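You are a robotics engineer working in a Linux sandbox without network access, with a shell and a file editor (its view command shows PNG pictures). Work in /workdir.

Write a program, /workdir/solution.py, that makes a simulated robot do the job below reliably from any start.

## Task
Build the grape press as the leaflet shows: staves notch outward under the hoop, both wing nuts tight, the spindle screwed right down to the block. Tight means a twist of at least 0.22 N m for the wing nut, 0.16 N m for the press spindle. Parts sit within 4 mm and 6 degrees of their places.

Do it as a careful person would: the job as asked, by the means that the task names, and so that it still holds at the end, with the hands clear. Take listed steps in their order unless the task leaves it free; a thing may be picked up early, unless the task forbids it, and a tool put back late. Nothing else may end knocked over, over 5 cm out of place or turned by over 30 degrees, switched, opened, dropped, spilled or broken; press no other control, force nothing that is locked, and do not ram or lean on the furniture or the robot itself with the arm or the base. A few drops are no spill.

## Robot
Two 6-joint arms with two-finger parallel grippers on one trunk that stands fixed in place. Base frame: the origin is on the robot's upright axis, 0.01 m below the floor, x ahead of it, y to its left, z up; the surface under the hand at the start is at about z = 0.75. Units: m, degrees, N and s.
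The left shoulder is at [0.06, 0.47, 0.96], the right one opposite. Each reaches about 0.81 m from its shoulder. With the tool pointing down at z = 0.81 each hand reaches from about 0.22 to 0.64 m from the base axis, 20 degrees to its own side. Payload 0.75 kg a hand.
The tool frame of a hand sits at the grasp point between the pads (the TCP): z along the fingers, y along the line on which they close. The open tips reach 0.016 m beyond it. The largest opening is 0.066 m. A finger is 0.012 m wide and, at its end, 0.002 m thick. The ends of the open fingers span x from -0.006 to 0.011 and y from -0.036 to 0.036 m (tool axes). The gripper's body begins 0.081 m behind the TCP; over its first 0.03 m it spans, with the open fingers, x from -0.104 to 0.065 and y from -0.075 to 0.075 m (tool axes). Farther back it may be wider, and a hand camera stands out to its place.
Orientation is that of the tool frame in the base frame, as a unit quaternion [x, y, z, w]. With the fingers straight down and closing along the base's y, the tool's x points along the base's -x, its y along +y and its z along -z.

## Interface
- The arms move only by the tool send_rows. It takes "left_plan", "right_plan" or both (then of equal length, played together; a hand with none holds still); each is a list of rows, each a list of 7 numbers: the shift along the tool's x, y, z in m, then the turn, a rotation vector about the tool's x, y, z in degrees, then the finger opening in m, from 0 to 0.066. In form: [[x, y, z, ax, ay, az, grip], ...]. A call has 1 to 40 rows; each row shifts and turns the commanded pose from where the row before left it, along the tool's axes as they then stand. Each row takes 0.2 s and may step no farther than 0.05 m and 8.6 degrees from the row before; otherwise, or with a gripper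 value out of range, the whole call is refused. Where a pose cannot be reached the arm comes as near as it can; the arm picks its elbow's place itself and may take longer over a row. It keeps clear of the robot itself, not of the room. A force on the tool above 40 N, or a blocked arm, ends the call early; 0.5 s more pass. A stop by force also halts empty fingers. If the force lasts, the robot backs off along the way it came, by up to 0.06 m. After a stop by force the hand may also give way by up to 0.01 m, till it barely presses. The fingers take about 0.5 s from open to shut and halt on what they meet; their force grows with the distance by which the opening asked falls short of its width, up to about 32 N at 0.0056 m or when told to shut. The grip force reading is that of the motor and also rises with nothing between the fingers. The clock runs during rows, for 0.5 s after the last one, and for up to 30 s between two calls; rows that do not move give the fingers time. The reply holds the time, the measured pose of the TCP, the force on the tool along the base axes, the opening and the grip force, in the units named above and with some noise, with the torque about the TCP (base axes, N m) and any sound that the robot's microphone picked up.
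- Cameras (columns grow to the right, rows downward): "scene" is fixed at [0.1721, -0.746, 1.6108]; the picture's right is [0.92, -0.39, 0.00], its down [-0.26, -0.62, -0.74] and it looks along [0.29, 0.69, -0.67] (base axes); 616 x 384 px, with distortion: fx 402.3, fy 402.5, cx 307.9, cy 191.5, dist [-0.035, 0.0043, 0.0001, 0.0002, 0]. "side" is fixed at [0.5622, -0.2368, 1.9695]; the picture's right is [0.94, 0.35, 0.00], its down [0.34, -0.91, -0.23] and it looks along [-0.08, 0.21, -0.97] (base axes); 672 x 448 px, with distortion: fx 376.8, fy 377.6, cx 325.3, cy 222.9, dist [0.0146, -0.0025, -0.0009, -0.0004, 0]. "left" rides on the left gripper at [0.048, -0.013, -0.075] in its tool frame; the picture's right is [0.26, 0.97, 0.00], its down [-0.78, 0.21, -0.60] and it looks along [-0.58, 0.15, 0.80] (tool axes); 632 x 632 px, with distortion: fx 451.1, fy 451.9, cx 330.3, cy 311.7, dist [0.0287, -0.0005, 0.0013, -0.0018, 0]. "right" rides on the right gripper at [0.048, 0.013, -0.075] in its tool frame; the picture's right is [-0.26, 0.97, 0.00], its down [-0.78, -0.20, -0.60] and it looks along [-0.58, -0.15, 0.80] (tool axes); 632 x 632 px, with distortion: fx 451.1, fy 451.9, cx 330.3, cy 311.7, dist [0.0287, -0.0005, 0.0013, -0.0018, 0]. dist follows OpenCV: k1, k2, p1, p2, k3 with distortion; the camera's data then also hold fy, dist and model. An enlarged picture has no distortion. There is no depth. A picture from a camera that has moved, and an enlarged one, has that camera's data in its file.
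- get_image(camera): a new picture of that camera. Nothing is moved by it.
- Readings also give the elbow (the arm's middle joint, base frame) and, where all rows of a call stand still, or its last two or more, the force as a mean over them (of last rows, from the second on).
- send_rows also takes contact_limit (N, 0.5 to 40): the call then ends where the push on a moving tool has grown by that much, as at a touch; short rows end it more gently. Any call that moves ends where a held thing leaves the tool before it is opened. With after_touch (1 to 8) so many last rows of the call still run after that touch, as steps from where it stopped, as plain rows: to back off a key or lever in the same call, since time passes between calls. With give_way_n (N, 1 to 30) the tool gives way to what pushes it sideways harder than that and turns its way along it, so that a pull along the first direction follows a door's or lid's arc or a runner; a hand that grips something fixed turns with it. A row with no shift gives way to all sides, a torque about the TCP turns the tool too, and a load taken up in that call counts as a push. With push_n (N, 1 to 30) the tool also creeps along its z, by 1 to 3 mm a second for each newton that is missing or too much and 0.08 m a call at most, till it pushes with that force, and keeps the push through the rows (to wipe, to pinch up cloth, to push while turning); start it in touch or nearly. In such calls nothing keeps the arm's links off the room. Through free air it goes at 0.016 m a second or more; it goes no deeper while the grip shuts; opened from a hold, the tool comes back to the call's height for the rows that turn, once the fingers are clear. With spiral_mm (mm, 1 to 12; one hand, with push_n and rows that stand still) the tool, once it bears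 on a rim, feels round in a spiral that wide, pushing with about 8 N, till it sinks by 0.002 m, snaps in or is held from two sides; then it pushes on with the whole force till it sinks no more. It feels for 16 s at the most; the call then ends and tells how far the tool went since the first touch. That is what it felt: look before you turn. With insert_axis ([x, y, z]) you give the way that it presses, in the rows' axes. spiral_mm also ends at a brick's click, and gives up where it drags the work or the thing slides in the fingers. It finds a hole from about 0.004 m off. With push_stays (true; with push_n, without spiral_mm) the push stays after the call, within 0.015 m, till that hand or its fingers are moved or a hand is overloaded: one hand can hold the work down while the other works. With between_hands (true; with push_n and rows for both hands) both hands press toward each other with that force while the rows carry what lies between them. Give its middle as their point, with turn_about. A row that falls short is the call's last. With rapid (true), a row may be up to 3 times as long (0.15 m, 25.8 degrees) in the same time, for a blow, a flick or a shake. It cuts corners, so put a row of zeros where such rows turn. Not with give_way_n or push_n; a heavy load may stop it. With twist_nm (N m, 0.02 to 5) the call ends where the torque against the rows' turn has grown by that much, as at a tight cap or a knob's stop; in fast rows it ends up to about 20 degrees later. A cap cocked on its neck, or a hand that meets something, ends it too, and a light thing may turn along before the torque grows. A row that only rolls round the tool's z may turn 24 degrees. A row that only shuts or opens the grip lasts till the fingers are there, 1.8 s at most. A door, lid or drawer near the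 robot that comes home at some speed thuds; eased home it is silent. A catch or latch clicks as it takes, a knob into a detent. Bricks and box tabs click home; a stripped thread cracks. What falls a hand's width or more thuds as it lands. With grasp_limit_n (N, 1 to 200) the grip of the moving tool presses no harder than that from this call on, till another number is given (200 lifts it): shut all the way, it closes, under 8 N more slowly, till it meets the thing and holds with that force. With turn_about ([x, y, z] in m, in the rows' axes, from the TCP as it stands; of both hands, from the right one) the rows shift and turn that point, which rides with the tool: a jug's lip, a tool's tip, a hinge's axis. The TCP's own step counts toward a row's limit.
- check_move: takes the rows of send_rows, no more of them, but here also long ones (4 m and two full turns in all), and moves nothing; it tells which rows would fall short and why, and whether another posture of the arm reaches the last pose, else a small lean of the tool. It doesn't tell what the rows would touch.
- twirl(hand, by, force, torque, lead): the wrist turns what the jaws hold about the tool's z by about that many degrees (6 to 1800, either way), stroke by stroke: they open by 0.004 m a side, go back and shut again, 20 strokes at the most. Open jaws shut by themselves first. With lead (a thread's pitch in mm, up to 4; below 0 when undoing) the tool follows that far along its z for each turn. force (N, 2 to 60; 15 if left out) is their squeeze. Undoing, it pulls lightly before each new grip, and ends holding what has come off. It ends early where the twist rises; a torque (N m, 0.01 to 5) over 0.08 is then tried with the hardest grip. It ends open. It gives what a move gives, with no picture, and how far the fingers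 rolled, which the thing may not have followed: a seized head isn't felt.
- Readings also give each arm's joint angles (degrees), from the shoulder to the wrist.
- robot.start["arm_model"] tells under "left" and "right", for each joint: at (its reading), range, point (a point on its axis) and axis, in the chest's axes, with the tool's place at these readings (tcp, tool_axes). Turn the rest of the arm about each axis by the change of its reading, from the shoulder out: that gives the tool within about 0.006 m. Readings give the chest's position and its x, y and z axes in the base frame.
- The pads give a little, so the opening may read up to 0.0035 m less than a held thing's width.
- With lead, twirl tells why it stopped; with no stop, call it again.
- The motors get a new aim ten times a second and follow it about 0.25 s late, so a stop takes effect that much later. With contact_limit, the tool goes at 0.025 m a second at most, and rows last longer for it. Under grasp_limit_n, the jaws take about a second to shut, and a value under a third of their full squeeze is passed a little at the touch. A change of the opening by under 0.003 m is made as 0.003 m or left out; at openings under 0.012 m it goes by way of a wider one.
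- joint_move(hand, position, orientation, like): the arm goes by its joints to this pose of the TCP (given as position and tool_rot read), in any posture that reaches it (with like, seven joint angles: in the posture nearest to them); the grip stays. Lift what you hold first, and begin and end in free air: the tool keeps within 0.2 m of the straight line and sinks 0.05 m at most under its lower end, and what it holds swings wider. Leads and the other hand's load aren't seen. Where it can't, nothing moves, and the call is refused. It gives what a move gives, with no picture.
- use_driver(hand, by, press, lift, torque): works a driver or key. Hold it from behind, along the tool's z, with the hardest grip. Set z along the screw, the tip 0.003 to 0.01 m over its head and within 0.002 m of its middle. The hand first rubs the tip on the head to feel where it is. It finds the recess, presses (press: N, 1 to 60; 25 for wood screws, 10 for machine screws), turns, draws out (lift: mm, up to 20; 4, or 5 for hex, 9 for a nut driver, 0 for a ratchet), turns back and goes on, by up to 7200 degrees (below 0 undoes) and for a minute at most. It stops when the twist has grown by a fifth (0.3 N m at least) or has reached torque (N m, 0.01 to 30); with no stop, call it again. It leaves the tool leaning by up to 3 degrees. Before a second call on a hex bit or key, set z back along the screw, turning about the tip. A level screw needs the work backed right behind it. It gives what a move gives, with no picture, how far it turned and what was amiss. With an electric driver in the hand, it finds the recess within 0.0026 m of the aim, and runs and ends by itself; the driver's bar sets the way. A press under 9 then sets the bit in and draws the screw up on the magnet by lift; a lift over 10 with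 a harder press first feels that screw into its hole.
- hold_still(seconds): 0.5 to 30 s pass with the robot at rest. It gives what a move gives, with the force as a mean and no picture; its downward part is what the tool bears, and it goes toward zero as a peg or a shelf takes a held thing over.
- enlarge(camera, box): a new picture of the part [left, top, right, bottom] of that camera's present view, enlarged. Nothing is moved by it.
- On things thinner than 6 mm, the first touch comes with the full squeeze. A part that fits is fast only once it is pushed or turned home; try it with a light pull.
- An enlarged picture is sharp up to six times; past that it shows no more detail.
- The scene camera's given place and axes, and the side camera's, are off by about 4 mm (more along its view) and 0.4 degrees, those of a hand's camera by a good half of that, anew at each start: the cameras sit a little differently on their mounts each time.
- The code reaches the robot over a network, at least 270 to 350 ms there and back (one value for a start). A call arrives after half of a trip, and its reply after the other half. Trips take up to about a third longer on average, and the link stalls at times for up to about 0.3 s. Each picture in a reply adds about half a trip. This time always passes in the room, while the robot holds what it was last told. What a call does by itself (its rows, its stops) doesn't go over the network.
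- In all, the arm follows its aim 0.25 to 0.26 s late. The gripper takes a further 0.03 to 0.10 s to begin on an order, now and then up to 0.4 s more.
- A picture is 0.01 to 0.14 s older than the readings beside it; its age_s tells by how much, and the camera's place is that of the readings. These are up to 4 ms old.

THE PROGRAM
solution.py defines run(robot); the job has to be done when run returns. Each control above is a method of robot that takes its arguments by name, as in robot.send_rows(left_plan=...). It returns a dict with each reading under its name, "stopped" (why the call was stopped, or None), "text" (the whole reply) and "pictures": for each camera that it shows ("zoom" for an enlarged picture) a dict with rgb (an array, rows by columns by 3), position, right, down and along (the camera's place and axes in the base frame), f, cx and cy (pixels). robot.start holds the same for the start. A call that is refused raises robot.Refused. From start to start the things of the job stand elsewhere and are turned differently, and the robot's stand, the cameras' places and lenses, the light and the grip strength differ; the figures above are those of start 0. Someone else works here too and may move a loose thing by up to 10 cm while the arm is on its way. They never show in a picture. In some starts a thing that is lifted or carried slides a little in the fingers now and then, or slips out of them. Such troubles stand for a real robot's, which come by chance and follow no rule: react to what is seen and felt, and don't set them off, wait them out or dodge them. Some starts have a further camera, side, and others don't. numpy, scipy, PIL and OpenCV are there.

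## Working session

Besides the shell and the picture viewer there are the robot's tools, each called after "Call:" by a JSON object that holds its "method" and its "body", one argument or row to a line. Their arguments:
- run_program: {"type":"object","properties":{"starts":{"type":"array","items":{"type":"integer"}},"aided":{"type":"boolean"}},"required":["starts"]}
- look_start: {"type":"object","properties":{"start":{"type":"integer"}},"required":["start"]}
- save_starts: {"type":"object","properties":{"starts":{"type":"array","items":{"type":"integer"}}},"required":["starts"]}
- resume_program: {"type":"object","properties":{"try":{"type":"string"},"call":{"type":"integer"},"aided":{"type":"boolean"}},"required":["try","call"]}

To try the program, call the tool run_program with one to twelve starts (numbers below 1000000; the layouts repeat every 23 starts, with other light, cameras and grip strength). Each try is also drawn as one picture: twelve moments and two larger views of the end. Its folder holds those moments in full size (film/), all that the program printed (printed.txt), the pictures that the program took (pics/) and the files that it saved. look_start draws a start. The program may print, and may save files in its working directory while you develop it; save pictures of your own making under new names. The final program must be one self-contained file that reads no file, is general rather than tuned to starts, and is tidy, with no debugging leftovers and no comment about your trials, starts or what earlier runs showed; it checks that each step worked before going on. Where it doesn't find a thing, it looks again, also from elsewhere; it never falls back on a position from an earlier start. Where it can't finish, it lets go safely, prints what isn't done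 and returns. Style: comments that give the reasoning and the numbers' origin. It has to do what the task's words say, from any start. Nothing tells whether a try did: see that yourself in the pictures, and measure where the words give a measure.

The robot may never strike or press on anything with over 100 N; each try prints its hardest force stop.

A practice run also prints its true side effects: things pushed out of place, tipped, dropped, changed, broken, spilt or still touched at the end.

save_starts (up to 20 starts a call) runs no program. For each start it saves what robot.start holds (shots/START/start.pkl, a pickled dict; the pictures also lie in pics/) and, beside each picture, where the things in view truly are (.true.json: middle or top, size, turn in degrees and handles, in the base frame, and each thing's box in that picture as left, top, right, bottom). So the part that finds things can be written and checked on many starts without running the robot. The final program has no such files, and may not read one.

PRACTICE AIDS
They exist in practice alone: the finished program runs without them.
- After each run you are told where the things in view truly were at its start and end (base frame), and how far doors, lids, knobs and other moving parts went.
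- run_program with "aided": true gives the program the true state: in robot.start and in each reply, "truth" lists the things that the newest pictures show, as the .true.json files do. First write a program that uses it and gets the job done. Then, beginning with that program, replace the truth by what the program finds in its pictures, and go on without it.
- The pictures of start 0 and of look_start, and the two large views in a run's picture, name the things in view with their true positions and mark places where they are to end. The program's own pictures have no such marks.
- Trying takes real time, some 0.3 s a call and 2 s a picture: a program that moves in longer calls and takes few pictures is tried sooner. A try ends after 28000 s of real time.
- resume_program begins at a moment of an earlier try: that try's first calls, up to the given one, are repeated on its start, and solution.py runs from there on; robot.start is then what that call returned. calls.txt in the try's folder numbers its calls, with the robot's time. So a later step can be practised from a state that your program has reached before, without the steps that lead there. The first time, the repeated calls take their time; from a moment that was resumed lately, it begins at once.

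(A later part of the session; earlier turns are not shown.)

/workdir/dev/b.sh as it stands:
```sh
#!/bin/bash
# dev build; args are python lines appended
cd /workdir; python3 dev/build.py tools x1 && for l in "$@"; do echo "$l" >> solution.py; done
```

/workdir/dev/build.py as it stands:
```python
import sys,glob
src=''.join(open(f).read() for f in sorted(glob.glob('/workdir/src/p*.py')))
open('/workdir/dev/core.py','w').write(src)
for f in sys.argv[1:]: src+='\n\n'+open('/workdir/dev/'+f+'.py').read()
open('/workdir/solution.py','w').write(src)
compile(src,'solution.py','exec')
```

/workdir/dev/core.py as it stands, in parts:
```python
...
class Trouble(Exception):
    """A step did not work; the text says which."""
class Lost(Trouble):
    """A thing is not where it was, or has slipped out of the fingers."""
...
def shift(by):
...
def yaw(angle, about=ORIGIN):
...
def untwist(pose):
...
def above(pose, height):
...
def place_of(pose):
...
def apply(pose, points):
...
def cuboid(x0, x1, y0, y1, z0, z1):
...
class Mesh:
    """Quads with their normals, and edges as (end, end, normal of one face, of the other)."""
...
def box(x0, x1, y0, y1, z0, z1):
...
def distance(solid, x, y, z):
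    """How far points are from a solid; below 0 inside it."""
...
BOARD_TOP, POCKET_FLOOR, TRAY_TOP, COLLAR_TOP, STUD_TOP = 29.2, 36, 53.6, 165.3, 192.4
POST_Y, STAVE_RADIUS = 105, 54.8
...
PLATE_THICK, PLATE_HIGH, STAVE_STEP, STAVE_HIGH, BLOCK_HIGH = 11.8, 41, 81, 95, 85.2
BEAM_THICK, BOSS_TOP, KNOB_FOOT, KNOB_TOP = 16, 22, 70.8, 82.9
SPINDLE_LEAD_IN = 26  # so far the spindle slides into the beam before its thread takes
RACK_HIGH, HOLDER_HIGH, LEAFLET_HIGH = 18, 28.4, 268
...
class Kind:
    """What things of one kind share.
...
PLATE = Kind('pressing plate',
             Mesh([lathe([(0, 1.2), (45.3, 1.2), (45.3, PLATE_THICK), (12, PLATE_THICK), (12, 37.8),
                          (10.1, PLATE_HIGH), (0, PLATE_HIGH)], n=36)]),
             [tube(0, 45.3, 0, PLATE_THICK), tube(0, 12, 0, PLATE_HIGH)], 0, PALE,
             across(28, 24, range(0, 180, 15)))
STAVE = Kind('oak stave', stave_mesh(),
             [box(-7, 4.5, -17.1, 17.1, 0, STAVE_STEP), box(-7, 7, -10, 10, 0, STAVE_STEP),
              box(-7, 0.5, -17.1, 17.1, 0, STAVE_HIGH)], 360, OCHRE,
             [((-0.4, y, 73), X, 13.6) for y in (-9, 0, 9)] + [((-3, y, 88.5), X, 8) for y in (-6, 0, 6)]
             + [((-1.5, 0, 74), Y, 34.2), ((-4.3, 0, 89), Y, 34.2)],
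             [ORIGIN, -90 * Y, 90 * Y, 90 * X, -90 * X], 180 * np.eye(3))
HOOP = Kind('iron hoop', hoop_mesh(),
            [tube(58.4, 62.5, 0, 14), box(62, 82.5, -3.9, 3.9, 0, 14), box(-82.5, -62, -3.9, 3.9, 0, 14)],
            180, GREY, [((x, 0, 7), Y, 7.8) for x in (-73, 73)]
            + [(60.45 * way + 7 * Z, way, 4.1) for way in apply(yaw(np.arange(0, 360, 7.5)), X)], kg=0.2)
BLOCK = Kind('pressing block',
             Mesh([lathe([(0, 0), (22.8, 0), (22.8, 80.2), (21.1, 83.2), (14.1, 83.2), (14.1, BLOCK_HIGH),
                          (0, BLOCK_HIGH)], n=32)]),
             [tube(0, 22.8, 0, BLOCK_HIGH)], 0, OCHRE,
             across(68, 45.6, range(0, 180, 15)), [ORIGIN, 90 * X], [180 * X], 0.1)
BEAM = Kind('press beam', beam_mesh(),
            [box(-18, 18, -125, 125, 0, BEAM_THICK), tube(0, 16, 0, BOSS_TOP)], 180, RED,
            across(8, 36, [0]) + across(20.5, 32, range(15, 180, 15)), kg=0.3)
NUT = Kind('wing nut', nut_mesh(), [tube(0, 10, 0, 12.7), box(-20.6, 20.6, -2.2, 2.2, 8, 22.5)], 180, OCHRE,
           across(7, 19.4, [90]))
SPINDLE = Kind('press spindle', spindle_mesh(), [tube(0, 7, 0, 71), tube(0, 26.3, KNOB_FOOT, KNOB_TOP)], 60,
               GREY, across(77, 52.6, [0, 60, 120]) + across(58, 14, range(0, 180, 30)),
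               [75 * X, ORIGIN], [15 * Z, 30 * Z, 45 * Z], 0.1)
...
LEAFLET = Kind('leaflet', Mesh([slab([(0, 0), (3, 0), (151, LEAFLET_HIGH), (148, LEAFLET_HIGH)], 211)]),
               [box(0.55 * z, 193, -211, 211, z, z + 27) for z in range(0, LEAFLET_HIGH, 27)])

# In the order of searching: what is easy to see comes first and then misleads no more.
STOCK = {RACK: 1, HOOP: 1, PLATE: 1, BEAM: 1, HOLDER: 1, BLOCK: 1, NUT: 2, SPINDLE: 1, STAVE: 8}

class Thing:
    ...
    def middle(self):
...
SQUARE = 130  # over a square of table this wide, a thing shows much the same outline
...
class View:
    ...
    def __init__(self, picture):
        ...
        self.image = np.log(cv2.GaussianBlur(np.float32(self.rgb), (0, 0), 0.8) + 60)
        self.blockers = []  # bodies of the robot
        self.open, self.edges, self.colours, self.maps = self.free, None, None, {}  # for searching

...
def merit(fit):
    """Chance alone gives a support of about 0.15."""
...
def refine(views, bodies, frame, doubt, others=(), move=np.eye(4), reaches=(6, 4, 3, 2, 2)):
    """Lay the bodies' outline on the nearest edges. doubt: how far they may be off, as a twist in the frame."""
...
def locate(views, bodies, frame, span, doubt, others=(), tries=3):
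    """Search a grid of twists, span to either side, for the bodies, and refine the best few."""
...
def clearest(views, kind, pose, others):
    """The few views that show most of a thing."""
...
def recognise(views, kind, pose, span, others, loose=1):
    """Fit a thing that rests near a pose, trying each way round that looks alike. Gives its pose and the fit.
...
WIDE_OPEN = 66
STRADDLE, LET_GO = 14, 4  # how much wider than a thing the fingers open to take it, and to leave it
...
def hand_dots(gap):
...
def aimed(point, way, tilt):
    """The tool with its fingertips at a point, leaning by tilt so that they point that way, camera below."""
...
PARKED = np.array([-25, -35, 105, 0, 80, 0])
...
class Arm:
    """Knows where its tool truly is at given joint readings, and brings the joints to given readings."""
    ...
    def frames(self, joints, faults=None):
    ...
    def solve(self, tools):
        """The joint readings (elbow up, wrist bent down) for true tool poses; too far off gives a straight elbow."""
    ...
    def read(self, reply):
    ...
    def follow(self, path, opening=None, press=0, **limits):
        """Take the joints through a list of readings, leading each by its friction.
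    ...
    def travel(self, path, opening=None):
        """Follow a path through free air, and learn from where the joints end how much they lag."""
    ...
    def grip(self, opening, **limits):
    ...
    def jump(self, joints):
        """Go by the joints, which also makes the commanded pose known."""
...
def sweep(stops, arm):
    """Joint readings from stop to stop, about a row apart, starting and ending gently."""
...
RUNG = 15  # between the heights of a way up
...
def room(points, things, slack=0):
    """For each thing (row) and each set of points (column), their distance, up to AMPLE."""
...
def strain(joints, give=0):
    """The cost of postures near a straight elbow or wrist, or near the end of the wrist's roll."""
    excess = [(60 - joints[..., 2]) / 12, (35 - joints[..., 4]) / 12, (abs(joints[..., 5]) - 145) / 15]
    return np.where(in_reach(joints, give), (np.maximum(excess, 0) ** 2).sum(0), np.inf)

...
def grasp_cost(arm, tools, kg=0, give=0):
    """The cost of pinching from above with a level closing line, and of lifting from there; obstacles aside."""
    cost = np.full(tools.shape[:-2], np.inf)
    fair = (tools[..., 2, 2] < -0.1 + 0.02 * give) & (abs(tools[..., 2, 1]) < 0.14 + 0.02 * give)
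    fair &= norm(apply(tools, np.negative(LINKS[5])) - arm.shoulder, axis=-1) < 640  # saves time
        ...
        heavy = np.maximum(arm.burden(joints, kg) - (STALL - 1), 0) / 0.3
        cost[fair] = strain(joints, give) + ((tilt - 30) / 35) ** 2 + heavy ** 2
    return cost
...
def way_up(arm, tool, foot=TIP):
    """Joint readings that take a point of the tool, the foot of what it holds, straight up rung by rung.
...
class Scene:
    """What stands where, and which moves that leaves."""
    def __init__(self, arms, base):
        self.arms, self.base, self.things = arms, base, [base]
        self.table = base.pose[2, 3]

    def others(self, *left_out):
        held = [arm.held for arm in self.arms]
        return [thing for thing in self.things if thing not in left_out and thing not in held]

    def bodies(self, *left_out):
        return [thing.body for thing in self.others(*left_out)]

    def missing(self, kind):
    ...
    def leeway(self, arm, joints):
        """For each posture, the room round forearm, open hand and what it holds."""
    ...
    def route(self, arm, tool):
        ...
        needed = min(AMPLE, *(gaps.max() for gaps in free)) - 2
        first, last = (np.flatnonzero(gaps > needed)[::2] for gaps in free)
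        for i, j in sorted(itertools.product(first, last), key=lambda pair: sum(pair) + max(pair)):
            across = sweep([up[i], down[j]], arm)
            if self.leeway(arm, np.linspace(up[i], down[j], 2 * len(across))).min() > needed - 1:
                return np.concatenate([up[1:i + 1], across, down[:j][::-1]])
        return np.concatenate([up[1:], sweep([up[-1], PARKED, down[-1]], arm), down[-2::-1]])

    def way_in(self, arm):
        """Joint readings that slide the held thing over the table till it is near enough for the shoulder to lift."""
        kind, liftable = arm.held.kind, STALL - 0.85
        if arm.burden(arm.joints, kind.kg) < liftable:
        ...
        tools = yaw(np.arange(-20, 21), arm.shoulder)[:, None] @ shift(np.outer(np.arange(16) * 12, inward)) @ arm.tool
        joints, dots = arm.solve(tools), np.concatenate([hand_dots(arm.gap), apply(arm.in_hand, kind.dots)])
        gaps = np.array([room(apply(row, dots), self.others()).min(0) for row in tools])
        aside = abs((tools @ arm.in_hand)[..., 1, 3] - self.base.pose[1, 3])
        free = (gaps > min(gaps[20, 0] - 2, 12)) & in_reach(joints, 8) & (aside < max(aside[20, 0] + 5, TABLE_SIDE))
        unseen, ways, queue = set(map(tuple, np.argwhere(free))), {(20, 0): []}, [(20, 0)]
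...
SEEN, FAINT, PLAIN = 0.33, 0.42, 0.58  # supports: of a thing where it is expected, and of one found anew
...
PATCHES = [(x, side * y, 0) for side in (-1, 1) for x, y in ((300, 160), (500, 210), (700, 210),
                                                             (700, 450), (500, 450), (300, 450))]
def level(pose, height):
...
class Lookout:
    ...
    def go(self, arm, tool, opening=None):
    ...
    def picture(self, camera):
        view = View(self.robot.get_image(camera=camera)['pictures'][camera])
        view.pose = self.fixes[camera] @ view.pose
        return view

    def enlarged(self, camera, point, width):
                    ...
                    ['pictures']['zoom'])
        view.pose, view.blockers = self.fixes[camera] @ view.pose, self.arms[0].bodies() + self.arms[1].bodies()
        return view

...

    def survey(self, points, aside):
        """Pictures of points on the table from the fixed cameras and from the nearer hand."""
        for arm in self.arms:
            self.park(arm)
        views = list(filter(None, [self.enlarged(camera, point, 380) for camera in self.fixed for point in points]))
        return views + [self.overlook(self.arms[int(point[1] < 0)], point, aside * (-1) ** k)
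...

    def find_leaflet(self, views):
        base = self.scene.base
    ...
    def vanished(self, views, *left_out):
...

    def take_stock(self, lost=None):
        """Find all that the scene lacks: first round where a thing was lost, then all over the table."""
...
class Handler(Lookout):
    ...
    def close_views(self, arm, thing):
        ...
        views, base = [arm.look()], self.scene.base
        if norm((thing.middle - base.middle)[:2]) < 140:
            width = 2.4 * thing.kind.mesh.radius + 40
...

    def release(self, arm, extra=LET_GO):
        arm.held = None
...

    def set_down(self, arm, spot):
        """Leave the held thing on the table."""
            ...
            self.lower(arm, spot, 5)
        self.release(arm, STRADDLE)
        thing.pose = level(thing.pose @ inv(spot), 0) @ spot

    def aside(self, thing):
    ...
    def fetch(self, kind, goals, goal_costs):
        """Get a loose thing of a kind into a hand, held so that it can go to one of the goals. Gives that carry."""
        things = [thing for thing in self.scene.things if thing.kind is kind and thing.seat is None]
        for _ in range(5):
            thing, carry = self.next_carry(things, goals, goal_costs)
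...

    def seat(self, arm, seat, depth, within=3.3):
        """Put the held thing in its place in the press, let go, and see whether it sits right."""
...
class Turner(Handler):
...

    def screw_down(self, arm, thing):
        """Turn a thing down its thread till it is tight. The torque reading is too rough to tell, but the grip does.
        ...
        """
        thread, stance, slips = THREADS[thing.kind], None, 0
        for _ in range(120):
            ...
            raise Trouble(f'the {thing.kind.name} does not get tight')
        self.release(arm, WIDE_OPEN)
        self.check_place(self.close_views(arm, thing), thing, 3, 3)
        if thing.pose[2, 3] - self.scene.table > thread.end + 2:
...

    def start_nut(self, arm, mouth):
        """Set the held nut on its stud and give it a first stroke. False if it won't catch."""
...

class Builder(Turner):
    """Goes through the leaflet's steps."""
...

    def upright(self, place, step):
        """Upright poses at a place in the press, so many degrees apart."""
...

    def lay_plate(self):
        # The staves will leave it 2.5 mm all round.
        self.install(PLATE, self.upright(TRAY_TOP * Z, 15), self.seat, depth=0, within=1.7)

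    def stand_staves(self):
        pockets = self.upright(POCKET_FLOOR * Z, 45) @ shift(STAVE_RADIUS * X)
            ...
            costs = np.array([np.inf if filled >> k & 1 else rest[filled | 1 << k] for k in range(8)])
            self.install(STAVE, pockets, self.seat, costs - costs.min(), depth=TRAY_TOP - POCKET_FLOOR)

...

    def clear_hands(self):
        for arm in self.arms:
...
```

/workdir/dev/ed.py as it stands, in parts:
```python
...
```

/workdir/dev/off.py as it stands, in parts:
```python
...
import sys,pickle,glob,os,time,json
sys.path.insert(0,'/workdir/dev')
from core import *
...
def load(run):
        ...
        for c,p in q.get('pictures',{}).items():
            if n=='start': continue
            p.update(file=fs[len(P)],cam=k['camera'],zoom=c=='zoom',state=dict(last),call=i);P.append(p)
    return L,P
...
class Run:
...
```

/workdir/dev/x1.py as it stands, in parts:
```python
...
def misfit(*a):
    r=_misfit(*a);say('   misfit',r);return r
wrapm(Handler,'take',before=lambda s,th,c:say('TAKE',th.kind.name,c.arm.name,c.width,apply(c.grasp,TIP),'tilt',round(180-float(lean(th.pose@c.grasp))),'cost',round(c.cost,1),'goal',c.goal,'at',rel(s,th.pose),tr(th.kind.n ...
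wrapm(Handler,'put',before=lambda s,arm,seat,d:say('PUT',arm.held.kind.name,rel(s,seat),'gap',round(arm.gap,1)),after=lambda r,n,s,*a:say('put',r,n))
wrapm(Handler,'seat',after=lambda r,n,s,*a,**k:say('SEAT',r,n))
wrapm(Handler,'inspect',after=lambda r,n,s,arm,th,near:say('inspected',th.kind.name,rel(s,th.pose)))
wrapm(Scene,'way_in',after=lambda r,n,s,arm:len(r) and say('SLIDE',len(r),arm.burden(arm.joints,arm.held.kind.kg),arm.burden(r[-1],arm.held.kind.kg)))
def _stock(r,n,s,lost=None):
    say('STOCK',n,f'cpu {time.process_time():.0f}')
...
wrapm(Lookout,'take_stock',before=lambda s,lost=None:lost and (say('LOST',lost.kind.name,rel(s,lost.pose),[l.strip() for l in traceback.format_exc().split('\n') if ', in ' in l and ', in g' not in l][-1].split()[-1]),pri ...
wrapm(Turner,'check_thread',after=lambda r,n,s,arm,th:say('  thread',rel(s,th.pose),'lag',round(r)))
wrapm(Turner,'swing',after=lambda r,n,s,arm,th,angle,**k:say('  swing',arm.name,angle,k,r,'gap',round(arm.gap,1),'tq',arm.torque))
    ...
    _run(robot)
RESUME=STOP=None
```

View /tmp/m.png

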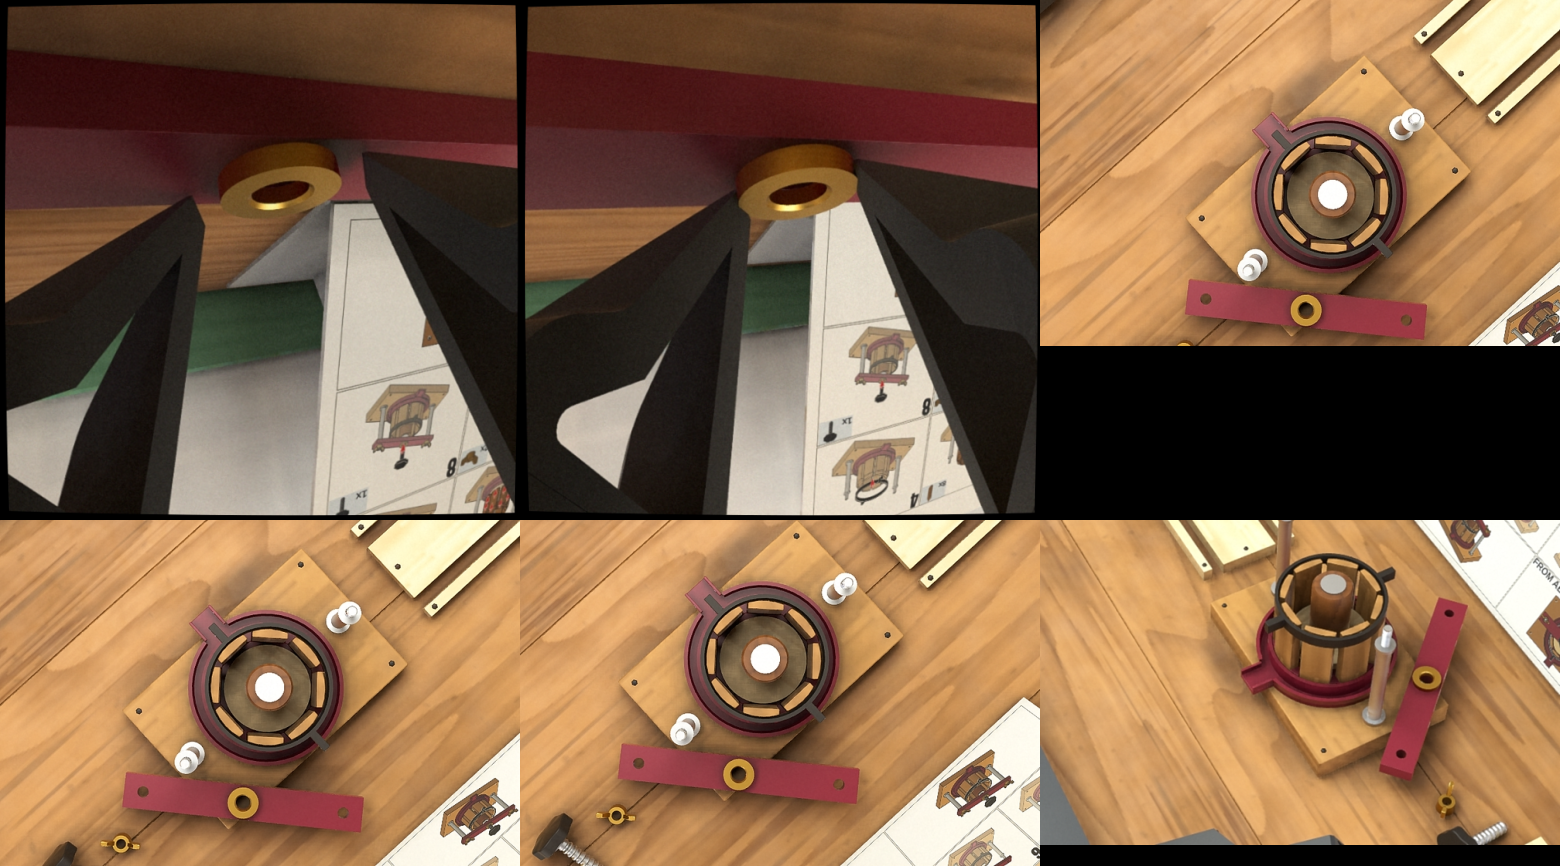

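```bash
cd /workdir; cat > dev/x3.py <<'EOF'
def run(robot):
    a=Arm(robot,'left');b=Arm(robot,'right');b.travel(sweep([b.joints,PARKED],b))
    for way,tilt,pt,d in [(-60,30,(150,100,980),-Z),(-20,50,(330,100,900),-Z),(60,45,(260,150,900),-Z),(-60,0,(380,100,790),-X),(-30,40,(420,100,790),-X),(-90,20,(380,100,770),-X),(0,65,(380,200,900),-Z)]:
        T=aimed(np.array(pt,float),way,tilt);a.jump(a.solve(T));T=a.command;step=T[:3,:3].T@d*.004
        t=robot.check_move(left_plan=[[*step.tolist(),0,0,0,.066]]*40)['text']
        import re
        m=re.search(r'rows? (\d+)',t);k=int(m.group(1)) if m else 40
        P=apply(shift(d*4*(k-.5))@T,hand_dots(66));g=distance(box(-220,180,-600,600,0,835),*P.T)
        print(k,g.min().round(1),P[g.argmin()].round(),hand_dots(66)[g.argmin()].round(),t[:90].replace('\n',' '),'body' in t)
EOF
python3 dev/build.py x3
```

```text
(no output)
```

Call:
{"method": "run_program", "body": {
  "starts": [0],
  "aided": true
}}

```text
start 0: the program ran to its end; ended at 25 s after 15 calls; force stops 2, the hardest at 56 N; side effects: none; picture: runs/027_start0/film.png
truly, at the start (base frame, m): oak stave middle [0.621, 0.494, 0.797], turned -146.0 degrees; oak stave middle [0.477, 0.391, 0.797], turned 177.0 degrees; oak stave middle [0.474, 0.326, 0.797], turned 177.0 degrees; oak stave middle [0.386, 0.227, 0.797], turned 55.0 degrees; oak stave middle [0.746, 0.49, 0.797], turned 73.0 degrees; oak stave middle [0.567, 0.386, 0.797], turned 177.0 degrees; oak stave middle [0.563, 0.321, 0.797], turned 177.0 degrees; oak stave middle [0.668, 0.208, 0.797], turned 56.0 degrees; iron hoop middle [0.693, 0.353, 0.757], turned -82.0 degrees; pressing plate middle [0.325, -0.058, 0.77], turned -65.0 degrees; pressing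 block middle [0.529, -0.184, 0.792], turned -65.0 degrees; press beam middle [0.641, -0.332, 0.761], turned -85.0 degrees; wing nut middle [0.303, -0.242, 0.761], turned 141.0 degrees; wing nut middle [0.401, -0.303, 0.761], turned 139.0 degrees; press spindle middle [0.505, -0.289, 0.767], turned -140.0 degrees
truly, at the end (base frame, m): oak stave middle [0.621, 0.494, 0.797], turned -146.0 degrees; oak stave middle [0.477, 0.391, 0.797], turned 177.0 degrees; oak stave middle [0.474, 0.326, 0.797], turned 177.0 degrees; oak stave middle [0.386, 0.227, 0.797], turned 55.0 degrees; oak stave middle [0.746, 0.49, 0.797], turned 73.0 degrees; oak stave middle [0.567, 0.386, 0.797], turned 177.0 degrees; oak stave middle [0.563, 0.321, 0.797], turned 177.0 degrees; oak stave middle [0.668, 0.208, 0.797], turned 56.0 degrees; iron hoop middle [0.693, 0.353, 0.757], turned -82.0 degrees; pressing plate middle [0.325, -0.058, 0.77], turned -65.0 degrees; pressing block middle [0.529, -0.184, 0.792], turned -65.0 degrees; press beam middle [0.641, -0.332, 0.761], turned -85.0 degrees; wing nut middle [0.303, -0.242, 0.761], turned 141.0 degrees; wing nut middle [0.401, -0.303, 0.761], turned 139.0 degrees; press spindle middle [0.505, -0.289, 0.767], turned -140.0 degrees
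36 -0.9 [177. 120. 834.] [ 8. 33. 17.] left hand would fall short: row 36, 37, 38, 39, 40 (row 36: the arm would meet the robot's True
40 3.6 [176. 126. 839.] [  28.  -28. -165.] every row is in reach False
25 -2.8 [177. 133. 826.] [ 26.  63. -42.] left hand would fall short: row 25, 26, 27, 28, 29, 30, 31, 32, 33, 34, 35, 36, 37, 38, 39 True
38 -3.3 [177.  84. 830.] [ 16. -54. -25.] left hand would fall short: row 38, 39, 40 (row 38: the arm would meet the robot's body; s True
40 -15.9 [157. 128. 819.] [ 65. -28. -75.] every row is in reach False
40 -21.0 [159. 126. 805.] [ 16. -63. -27.] every row is in reach False
36 -4.6 [166. 172. 830.] [  28.  -28. -210.] left hand would fall short: row 36, 37, 38, 39, 40 (row 36: the arm would meet the robot's True
```

```bash
cd /workdir; cat > /tmp/e.py <<'EOF'
import sys;sys.path.insert(0,'/workdir/dev')
from ed import *
sub('p1','''
# In the order of searching''','''# The robot's own platform, in the base frame, grown by the 13 mm that the cameras may misplace the table by.
STAND = Kind('platform', Mesh([cuboid(-220, 193, -613, 613, 700, 848)]), [box(-220, 193, -613, 613, 700, 848)])

# In the order of searching''')
sub('p2','''        self.blockers = []  # bodies of the robot''','''        self.blockers = [(STAND.mesh, np.eye(4))]  # bodies of the robot''')
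sub('p5','''        view.pose, view.blockers = self.fixes[camera] @ view.pose, self.arms[0].bodies() + self.arms[1].bodies()
''','''        view.pose = self.fixes[camera] @ view.pose
        view.blockers += self.arms[0].bodies() + self.arms[1].bodies()
''')
sub('p4','''        return [thing for thing in self.things if thing not in left_out and thing not in held]

    def bodies(self, *left_out):
        return [thing.body for thing in self.others(*left_out)]
''','''        return [thing for thing in (*self.things, self.stand) if thing not in left_out and thing not in held]

    def bodies(self, *left_out):
        return [thing.body for thing in self.others(self.stand, *left_out)]

    def unseated(self, kind):
        return [thing for thing in self.things if thing.kind is kind and thing.seat is None]

    def at_press(self, thing):
        return (abs(apply(inv(self.base.pose), thing.middle)[:2]) < [90, 135]).all()
''')
sub('p4','''        self.table = base.pose[2, 3]
''','''        self.table, self.stand = base.pose[2, 3], Thing(STAND, np.eye(4))
''')
sub('p4','(60 - joints[..., 2]) / 12','(62 - joints[..., 2]) / 7')
sub('p4','''(abs(tools[..., 2, 1]) < 0.14 + 0.02 * give)''','''(abs(tools[..., 2, 1]) < 0.45)''')
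sub('p4','''((tilt - 30) / 35) ** 2 + heavy ** 2''','''((tilt - 30) / 35) ** 2 + (4 * tools[fair][:, 2, 1]) ** 2 + heavy ** 2''')
sub('p4','''"""The cost of pinching from above with a level closing line, and of lifting from there; obstacles aside."""''','''"""The cost of pinching from above, best with a level closing line, and of lifting; obstacles aside."""''')
between('p4','        first, last = (np.flatnonzero(gaps > needed)','        return np.concatenate([up[1:], sweep','''        first, last = (np.flatnonzero(gaps > needed)[::2] for gaps in free)
        if arm.held:  # a loaded shoulder falls behind, so it does its lifting first
            heights = [arm.frames(way)[5, :, 2, 3] for way in (up, down)]
        for i, j in sorted(itertools.product(first, last), key=lambda pair: sum(pair) + max(pair)):
            if arm.held and heights[0][i] < heights[1][j] - RUNG and i < first[-1]:
                continue
            across = sweep([up[i], down[j]], arm)
            if self.leeway(arm, np.linspace(up[i], down[j], 2 * len(across))).min() > needed - 1:
                return np.concatenate([up[1:i + 1], across, down[:j][::-1]])
''')
sub('p4','''        if arm.held:  # a loaded shoulder falls behind, so it does its lifting first
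            heights = [arm.frames(way)[5, :, 2, 3] for way in (up, down)]
''','''        heights = [arm.frames(way)[5, :, 2, 3] for way in (up, down)]
''')
sub('p4','''                continue
            across''','''                continue  # a loaded shoulder falls behind, so it does its lifting first
            across''')
sub('p4','''        joints, dots = arm.solve(tools), np.concatenate([hand_dots(arm.gap), apply(arm.in_hand, kind.dots)])
        gaps = np.array([room(apply(row, dots), self.others()).min(0) for row in tools])
''','''        joints, dots = arm.solve(tools), np.concatenate([hand_dots(arm.gap), apply(arm.in_hand, kind.dots)])
        # Raised a little, so that what it lies on does not count.
        gaps = np.array([room(apply(above(row, 8), dots), self.others()).min(0) for row in tools])
''')
sub('p6','''        if norm((thing.middle - base.middle)[:2]) < 140:''','''        if self.scene.at_press(thing):''')
between('p6','    def release(self','    def set_down','''    def release(self, arm, thing, most=STRADDLE):
        """Take the push off, open by as much as the neighbours allow, and rise."""
        arm.held = None
        arm.follow([arm.joints])
        openings = np.minimum(arm.gap + 1.5 + np.arange(LET_GO, most + 1, 2), WIDE_OPEN)  # the pads give by 1.5 mm
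        hands = np.array([apply(arm.tool, hand_dots(opening)) for opening in openings])
        gaps = room(hands, self.scene.others(thing)).min(0)
        arm.grip(openings[np.cumprod(gaps > min(gaps[0], 7) - 0.5).sum() - 1])
        arm.travel(way_up(arm, arm.tool)[1:4])

''')
sub('p6','''        self.release(arm, STRADDLE)
        thing.pose = level(thing.pose @ inv(spot), 0) @ spot
''','''        self.release(arm, thing)
        thing.pose = shift((place_of(thing.pose) - place_of(spot)) * [1, 1, 0]) @ spot
''')
sub('p6','''        things = [thing for thing in self.scene.things if thing.kind is kind and thing.seat is None]
''','''        things = self.scene.unseated(kind)
        things = list(filter(self.scene.at_press, things)) or things  # one that sits badly is in the others' way
''')
between('p6','    def seat(self',None,'''    def leave(self, arm, seat):
        """Let go of a thing in its seat, and see how it sits then."""
        thing = arm.held
        self.release(arm, thing)
        pose = seat if thing.kind.period in (0, 360) else thing.pose
        pose, fit = recognise(self.close_views(arm, thing), thing.kind, pose, 4, self.scene.bodies(thing), 5)
        if fit.support < SEEN:
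            raise Lost(thing)
        thing.pose = pose
''')
sub('p6','''    def leave(self, arm, seat):''','''    def leave(self, arm):''')
sub('p6','''        pose = seat if thing.kind.period in (0, 360) else thing.pose
        pose, fit = recognise(self.close_views(arm, thing), thing.kind, pose, 4''','''        pose, fit = recognise(self.close_views(arm, thing), thing.kind, thing.pose, 4''')
# threads
sub('p7','''    def screw_down(self, arm, thing):''','''    def screw_down(self, thing):''')
sub('p7','''        thread, stance, slips = THREADS[thing.kind], None, 0''','''        thread, arm, stance, slips = THREADS[thing.kind], None, None, 0''')
sub('p7','''        self.release(arm, WIDE_OPEN)
        self.check_place''','''        self.release(arm, thing, WIDE_OPEN)
        self.check_place''')
between('p7','    def start_nut',None,'''    def start_nut(self, arm, seat):
        """Set the held nut on its stud and give it a first stroke. False if it won't catch."""
        nut, mouth = arm.held, above(seat, NUT_LEAD_IN)
        self.go(arm, above(mouth, 22) @ inv(arm.in_hand))
        for _ in range(4):
            self.bring(arm, above(mouth, 8), (2, 3, 2))
            self.check_hold(arm)
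            self.bring(arm, above(mouth, 2), (0.6, 1.2, 1))
            self.lower(arm, above(mouth, -1), 4)
            arm.follow([arm.joints], press=2)
            nut.pose = level(mouth, (arm.tool @ arm.in_hand)[2, 3])
            self.swing(arm, nut, self.swings(arm, nut, yaw(WAYS[0], place_of(mouth)) @ arm.tool, 6)[0], press=2)
            self.check_hold(arm)
            if (misfit(NUT, nut.pose, seat)[:3] < [2, 1.3, 5]).all():
                return True
            self.go(arm, above(mouth, 12) @ inv(arm.in_hand))
        return False
''')
sub('p1','''SPINDLE_LEAD_IN = 26  # so far the spindle slides into the beam before its thread takes''','''NUT_LEAD_IN, SPINDLE_LEAD_IN = 2, 26  # so far they slide on before the thread takes''')
between('p8','class Builder','    def upright','''def sits(thing, seat):
    """The task allows 4 mm and 6 degrees. The staves leave the plate less; threads may be part way down."""
    aside, up, leaning, turned = misfit(thing.kind, thing.pose, seat)
    return (aside < (1.7 if thing.kind is PLATE else 3.3) and -(16 if thing.kind in THREADS else 3.3) < up < 3.3
            and max(leaning, turned) < 5.2)


class Builder(Turner):
    """Goes through the leaflet's steps."""

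    def install(self, kind, seats, depth, seat_costs=0):
        """Get a thing of a kind into one of the seats, which are so deep, whatever gets moved or slips."""
        for _ in range(12):
            try:
                for thing, seat in itertools.product(self.scene.unseated(kind), seats):
                    if sits(thing, seat):
                        if kind in THREADS:
                            thing.pose = level(seat, thing.pose[2, 3])
                            self.screw_down(thing)
                        thing.seat = seat
                        return
                carry = self.fetch(kind, seats, seat_costs)
                arm = carry.arm
                if self.start_nut(arm, carry.target) if kind is NUT else self.put(arm, carry.target, depth):
                    self.leave(arm)
                else:
                    self.set_down(arm, self.aside(arm.held).target)
            except Lost as lost:
                self.find_again(lost.thing, seats if lost.thing.kind is kind else [])
        raise Trouble(f'the {kind.name} does not go into its place')

''')
between('p8','    def lay_plate','    def stand_staves','''    def lay_plate(self):
        self.install(PLATE, self.upright(TRAY_TOP * Z, 15), 0)

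''')
between('p8','            self.install(STAVE','    def clear_hands','''            self.install(STAVE, pockets, TRAY_TOP - POCKET_FLOOR, costs - costs.min())

    def slip_on_hoop(self):
        self.install(HOOP, self.upright((POCKET_FLOOR + STAVE_STEP) * Z, 180), STAVE_HIGH - STAVE_STEP)

    def stand_block(self):
        # Its hollow foot goes over the plate's peg.
        self.install(BLOCK, self.upright(self.over(PLATE, TRAY_TOP + PLATE_THICK), 15), PLATE_HIGH - PLATE_THICK)

    def lay_beam(self):
        self.install(BEAM, self.upright(COLLAR_TOP * Z, 180), STUD_TOP - COLLAR_TOP)

    def screw_on_nuts(self):
        for side in (-1, 1):
            self.install(NUT, self.upright([0, side * POST_Y, STUD_TOP - NUT_LEAD_IN], 10), NUT_LEAD_IN)

    def screw_in_spindle(self):
        start = self.over(BEAM, COLLAR_TOP + BOSS_TOP - SPINDLE_LEAD_IN)
        self.install(SPINDLE, self.upright(start, 10), SPINDLE_LEAD_IN)

''')
between('p5','    def take_stock',None,'''    def search(self, views, centres, fallen):
        """Search squares of the table for all that the scene lacks; True once nothing is missing.

        fallen: things may also lie on their sides, lean on another or lie on the rack or the press's board.
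        """
        scene = self.scene
        for thing in list(self.vanished(views)):
            scene.things.remove(thing)
        if scene.missing(LEAFLET):
            self.find_leaflet(views)
        for needed in (PLAIN, FAINT):
            self.set_true(views)
            for kind in STOCK:
                self.find(kind, kind.rests[:1 if kind is STAVE and not fallen else None], views, centres, needed)
        for kind in STOCK if fallen else ():
            self.find(kind, [above(rest, height) for rest in kind.rests for height in (4, 16, 28)],
                      views, centres, FAINT, 20)
        return not any(scene.missing(kind) for kind in (LEAFLET, *STOCK))

    def take_stock(self, fallen=False):
        """Search the whole table, from other sides each time, till everything is found."""
        scene, views = self.scene, []
        origin = np.array([0, scene.base.pose[1, 3], scene.table])
        squares = origin + [(x, y, 0) for x in range(260, 830, SQUARE) for y in range(-585, 600, SQUARE)]
        for aside in (80, -160, 240):
            views += self.survey(origin + PATCHES, aside, () if views else self.fixed)
            if self.search(views, squares, fallen):
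                return
            fallen = True
        raise Trouble('not found: ' + ', '.join(kind.name for kind in (LEAFLET, *STOCK) if scene.missing(kind)))

    def find_askew(self, kind, poses, views):
        """Look for a thing at the press that stands as in one of the poses, or jammed askew there."""
        scene, spin = self.scene, kind.period / 2 if kind in (NUT, SPINDLE) else 8
        for span in [3, 3, 3, 2, 2, spin], [14, 14, 12, 18, 18, spin]:
            found = [(locate(clearest(views, kind, pose, scene.bodies()), [(kind.mesh, pose)],
                             shift(apply(pose, kind.mesh.middle)), span, span, scene.bodies(), tries=12), pose)
                     for pose in poses]
            fit, pose = max(found, key=lambda pair: merit(pair[0]))
            thing = Thing(kind, fit.move @ pose)
            twin = any(other.kind is kind and norm(other.middle - thing.middle) < 10 for other in scene.things)
            if fit.support > FAINT and fit.count > 60 and not twin:
                scene.things.append(thing)
                return True
        return False

    def find_again(self, thing, seats):
        """Find a lost thing: in the seat it was lost at, round about, or anywhere on the table."""
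        scene = self.scene
        scene.things.remove(thing)
        near, at_press = np.r_[thing.middle[:2], scene.table], scene.at_press(thing)
        views = self.survey(near + 100 * at_press * Z + np.outer([-40, 0, 40], X), 160, self.fixed)
        if at_press:
            self.set_true(views)
            nearest = sorted(seats, key=lambda seat: norm(place_of(seat) - place_of(thing.pose)))[:1]
            if self.find_askew(thing.kind, nearest + [thing.pose], views):
                return
        if not self.search(views, near + [(x, y, 0) for x in (-SQUARE, 0, SQUARE) for y in (-SQUARE, 0, SQUARE)], True):
            self.take_stock(fallen=True)
''')
sub('p5','''    def survey(self, points, aside):
        """Pictures of points on the table from the fixed cameras and from the nearer hand."""''','''    def survey(self, points, aside, cameras):
        """Pictures of points on the table from fixed cameras and from the nearer hand."""''')
sub('p5','for camera in self.fixed for point in points]','for camera in cameras for point in points]')
sub('p5','''    def find_leaflet(self''','''    def set_true(self, views):
        """Correct the poses of cameras on the things that are known already."""
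        for view in views:
            fit = refine([view], self.scene.bodies(), self.middle, [2, 2, 2, 0.3, 0.3, 0.3], reaches=(6, 4, 3))
            if fit.support > FAINT and fit.count > 60:
                view.pose = inv(fit.move) @ view.pose

    def find_leaflet(self''')
# dev layer
X='/workdir/dev/x1.py'
sub(X,"wrapm(Handler,'seat',after=lambda r,n,s,*a,**k:say('SEAT',r,n))\n","wrapm(Handler,'leave',before=lambda s,arm:STATE.update(th=arm.held),after=lambda r,n,s,*a,**k:say('LEFT',rel(s,STATE['th'].pose)))\n")
sub(X,"r=_misfit(*a);say('   misfit',r);return r","r=_misfit(*a);sys._getframe(1).f_code.co_name!='sits' and say('   misfit',r);return r")
between(X,'def _stock',"wrapm(Turner,'check_thread'",'''def _stock(r,n,s,lost=None,*a,**k):
    say('STOCK',n,f'cpu {time.process_time():.0f}')
    for t in s.scene.things[1:] if not lost else s.scene.things[-1:]: say('  FOUND' if lost else '     ',t.kind.name,rel(s,t.pose),tr(t.kind.name,t.middle) if lost else '')
def _far(s,fallen=False):
    if fallen and HASTY: raise Trouble('dev: not found nearby')
wrapm(Lookout,'take_stock',before=_far,after=_stock)
wrapm(Lookout,'find_again',before=lambda s,lost,seats:(say('LOST',lost.kind.name,rel(s,lost.pose),[l.split()[-1] for l in traceback.format_exc().split('\\n') if ', in ' in l and ', in g' not in l][1:]),print('lost',lost.kind.name,STATE['n'])),after=_stock)
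''')
sub(X,'RESUME=STOP=None','RESUME=STOP=None;HASTY=True')
EOF
python3 /tmp/e.py && dev/b.sh && cat > dev/t1.py <<'EOF'
from off import *
def job_of(r):
    j=Builder.__new__(Builder);j.arms=list(r.arms.values());T=things_of(r);j.scene=Scene(j.arms,T[0]);j.scene.things=T;j.__dict__.update(r.ck['job']);return j
ims=[]
for run,ck,c0,kind,seat,at in(('026_start0',330,372,STAVE,shift([0,-54.8,36])@yaw(-90),[93,453,47]),('026_start5',662,696,NUT,shift([0,-105,190.4]),[-30,-355,10])):
    r=Run(run,ck);j=job_of(r);V=[r.view(p['call']) for p in r.P if c0<=p['call']<c0+14]
    for a in j.arms: a.joints=PARKED+0.
    T=j.scene.things;T.remove(min(T,key=lambda t:norm(t.middle-apply(r.base,at))));t=time.time()
    j.set_true(V);L=core.locate
    def loc(*a,**k):
        f=L(*a,**k);print(len(a[0]),f.support,f.count);return f
    core.locate=loc;print(len(V),j.find_askew(kind,[r.base@seat],V),untwist(inv(r.base@seat)@T[-1].pose),time.time()-t);core.locate=L
    ims+=[draw(v,[T[-1].body],j.scene.bodies(T[-1])) for v in (V[0],V[3],V[-2])]
show(ims,3,520)
EOF
sed -n 2,3p dev/t1.py >> dev/off.py; rm -f /tmp/m.png; dev/py t1.py
```

```text
6 0.3280397 360
6 0.46045703 501
9 True [ -2.8  -16.71  14.29 -15.74  19.42   0.06] 1.1148180961608887
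6 0.67729795 367
9 True [  0.48  -0.09  -0.59  -0.53  -0.32 -16.42] 0.9978156089782715
```

View /tmp/m.png

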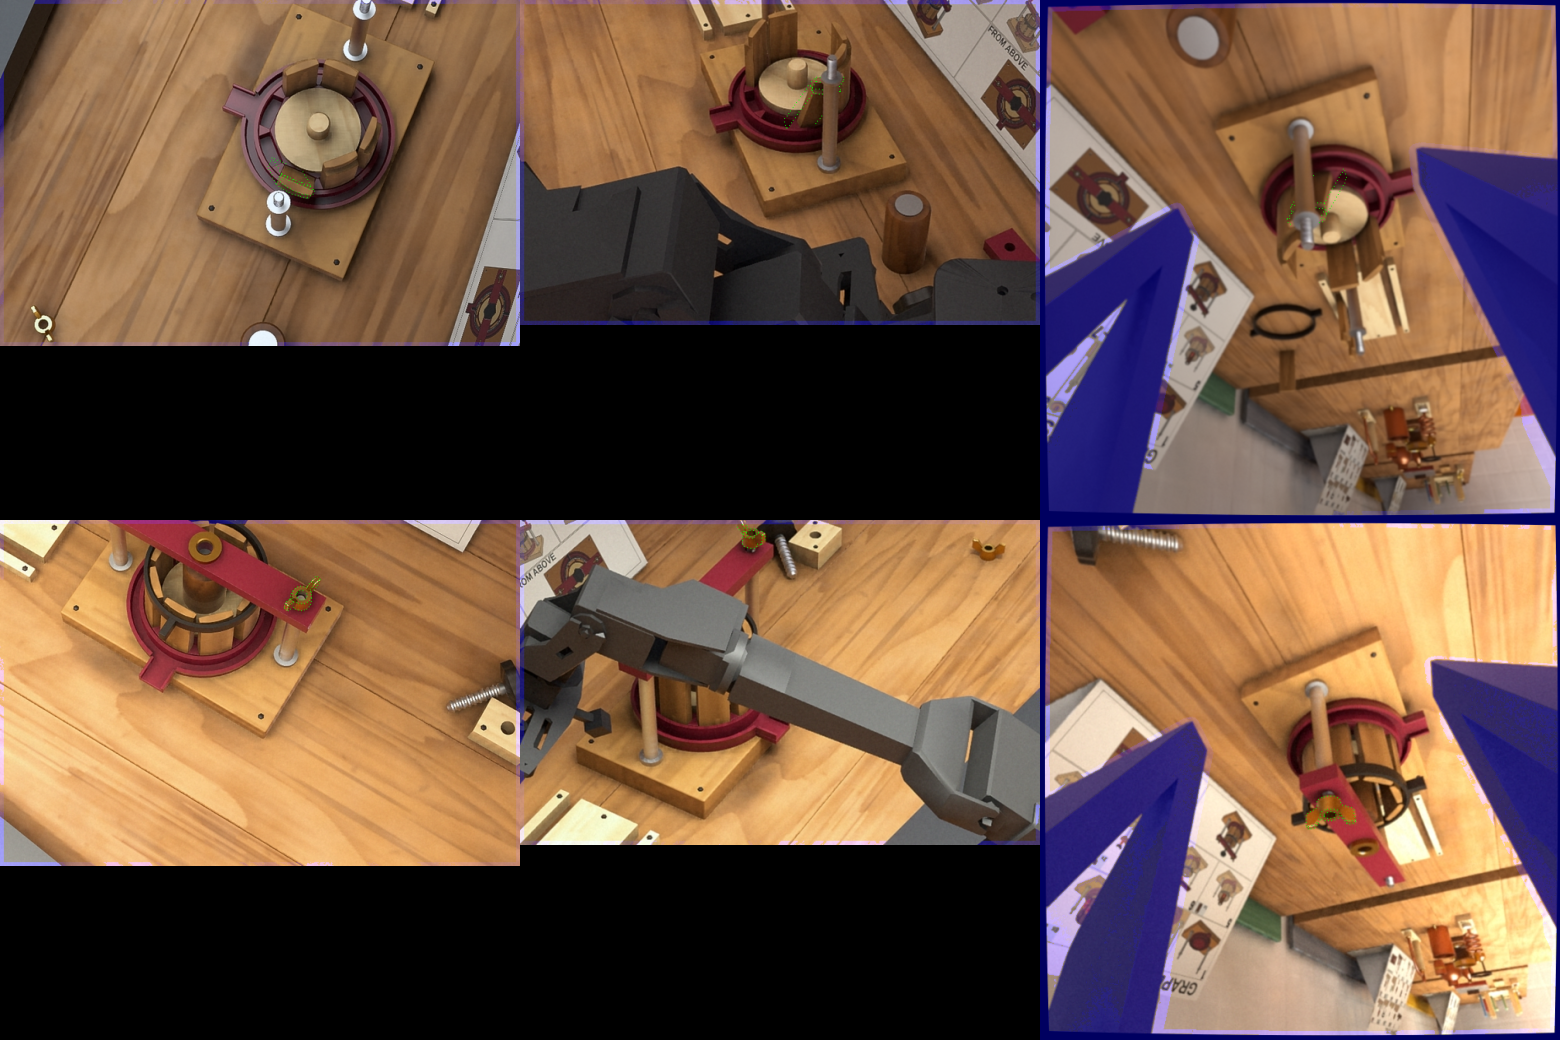

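```bash
cd /workdir; cat > /tmp/e.py <<'EOF'
import sys;sys.path.insert(0,'/workdir/dev')
from ed import *
X='/workdir/dev/x1.py'
sub(X,'''def run(robot):
    if RESUME:
''','''def run(robot):
    global RESUME
    if robot.start['clock']>1:
        import glob
        for f in sorted(glob.glob('/workdir/runs/*/ck_*.pkl')):
            c=os.path.dirname(f)+'/calls.txt'
            if os.path.exists(c) and f"\\n{f.split('_')[-1][:-4]} {robot.start['clock']:.1f} s" in open(c).read(): RESUME=f[14:-4]
        print('resume',RESUME,robot.start['clock']);assert RESUME
''')
EOF
python3 /tmp/e.py && dev/b.sh
```

```text
(no output)
```

Call:
{"method": "resume_program", "body": {
  "try": "026_start5",
  "call": 662,
  "aided": true
}}

```text
start 5: the program ran to its end; ended at 2208 s after 465 calls; force stops 55, the hardest at 40 N; side effects: none; picture: runs/028_start5/film.png
truly, at the start (base frame, m): oak stave middle [0.367, 0.458, 0.797], turned -58.0 degrees; oak stave middle [0.38, 0.334, 0.797], turned -149.0 degrees; oak stave middle [0.415, 0.368, 0.797], turned -174.0 degrees; oak stave middle [0.443, 0.25, 0.797], turned -3.0 degrees; oak stave middle [0.55, 0.543, 0.797], turned -33.0 degrees; oak stave middle [0.498, 0.443, 0.797], turned -174.0 degrees; oak stave middle [0.505, 0.378, 0.797], turned -174.0 degrees; oak stave middle [0.512, 0.314, 0.797], turned -174.0 degrees; iron hoop middle [0.604, 0.369, 0.757], turned 4.0 degrees; pressing plate middle [0.367, -0.197, 0.77], turned -122.0 degrees; pressing block middle [0.471, -0.127, 0.792], turned 112.0 degrees; press beam middle [0.718, -0.266, 0.761], turned 102.0 degrees; wing nut middle [0.501, -0.259, 0.761], turned 79.0 degrees; wing nut middle [0.405, -0.368, 0.761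], turned -159.0 degrees; press spindle middle [0.606, -0.197, 0.767], turned 149.0 degrees
truly, at the end (base frame, m): oak stave middle [0.526, 0.14, 0.833], turned 52.0 degrees; oak stave middle [0.439, 0.091, 0.833], turned -174.0 degrees; oak stave middle [0.546, 0.104, 0.833], turned 8.0 degrees; oak stave middle [0.486, 0.152, 0.833], turned 96.0 degrees; oak stave middle [0.534, 0.063, 0.833], turned -39.0 degrees; oak stave middle [0.449, 0.131, 0.833], turned 142.0 degrees; oak stave middle [0.497, 0.042, 0.833], turned -84.0 degrees; oak stave middle [0.457, 0.055, 0.833], turned -128.0 degrees; iron hoop middle [0.493, 0.097, 0.874], turned 96.0 degrees; pressing plate middle [0.493, 0.098, 0.824], turned -33.0 degrees; pressing block middle [0.494, 0.098, 0.858], turned -179.0 degrees; press beam middle [0.492, 0.099, 0.926], turned 96.0 degrees; wing nut middle [0.503, -0.007, 0.942], turned 76.0 degrees; wing nut middle [0.479, 0.202, 0.942], turned -30.0 degrees; press spindle middle [0.604, -0.199, 0.767], turned -179.0 degrees
resume 026_start5/ck_662 1004.3
lost wing nut 858
lost wing nut 889
lost wing nut 920
Stopped: no hand can carry the press spindle from where it is. Not done: the spindle.
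```

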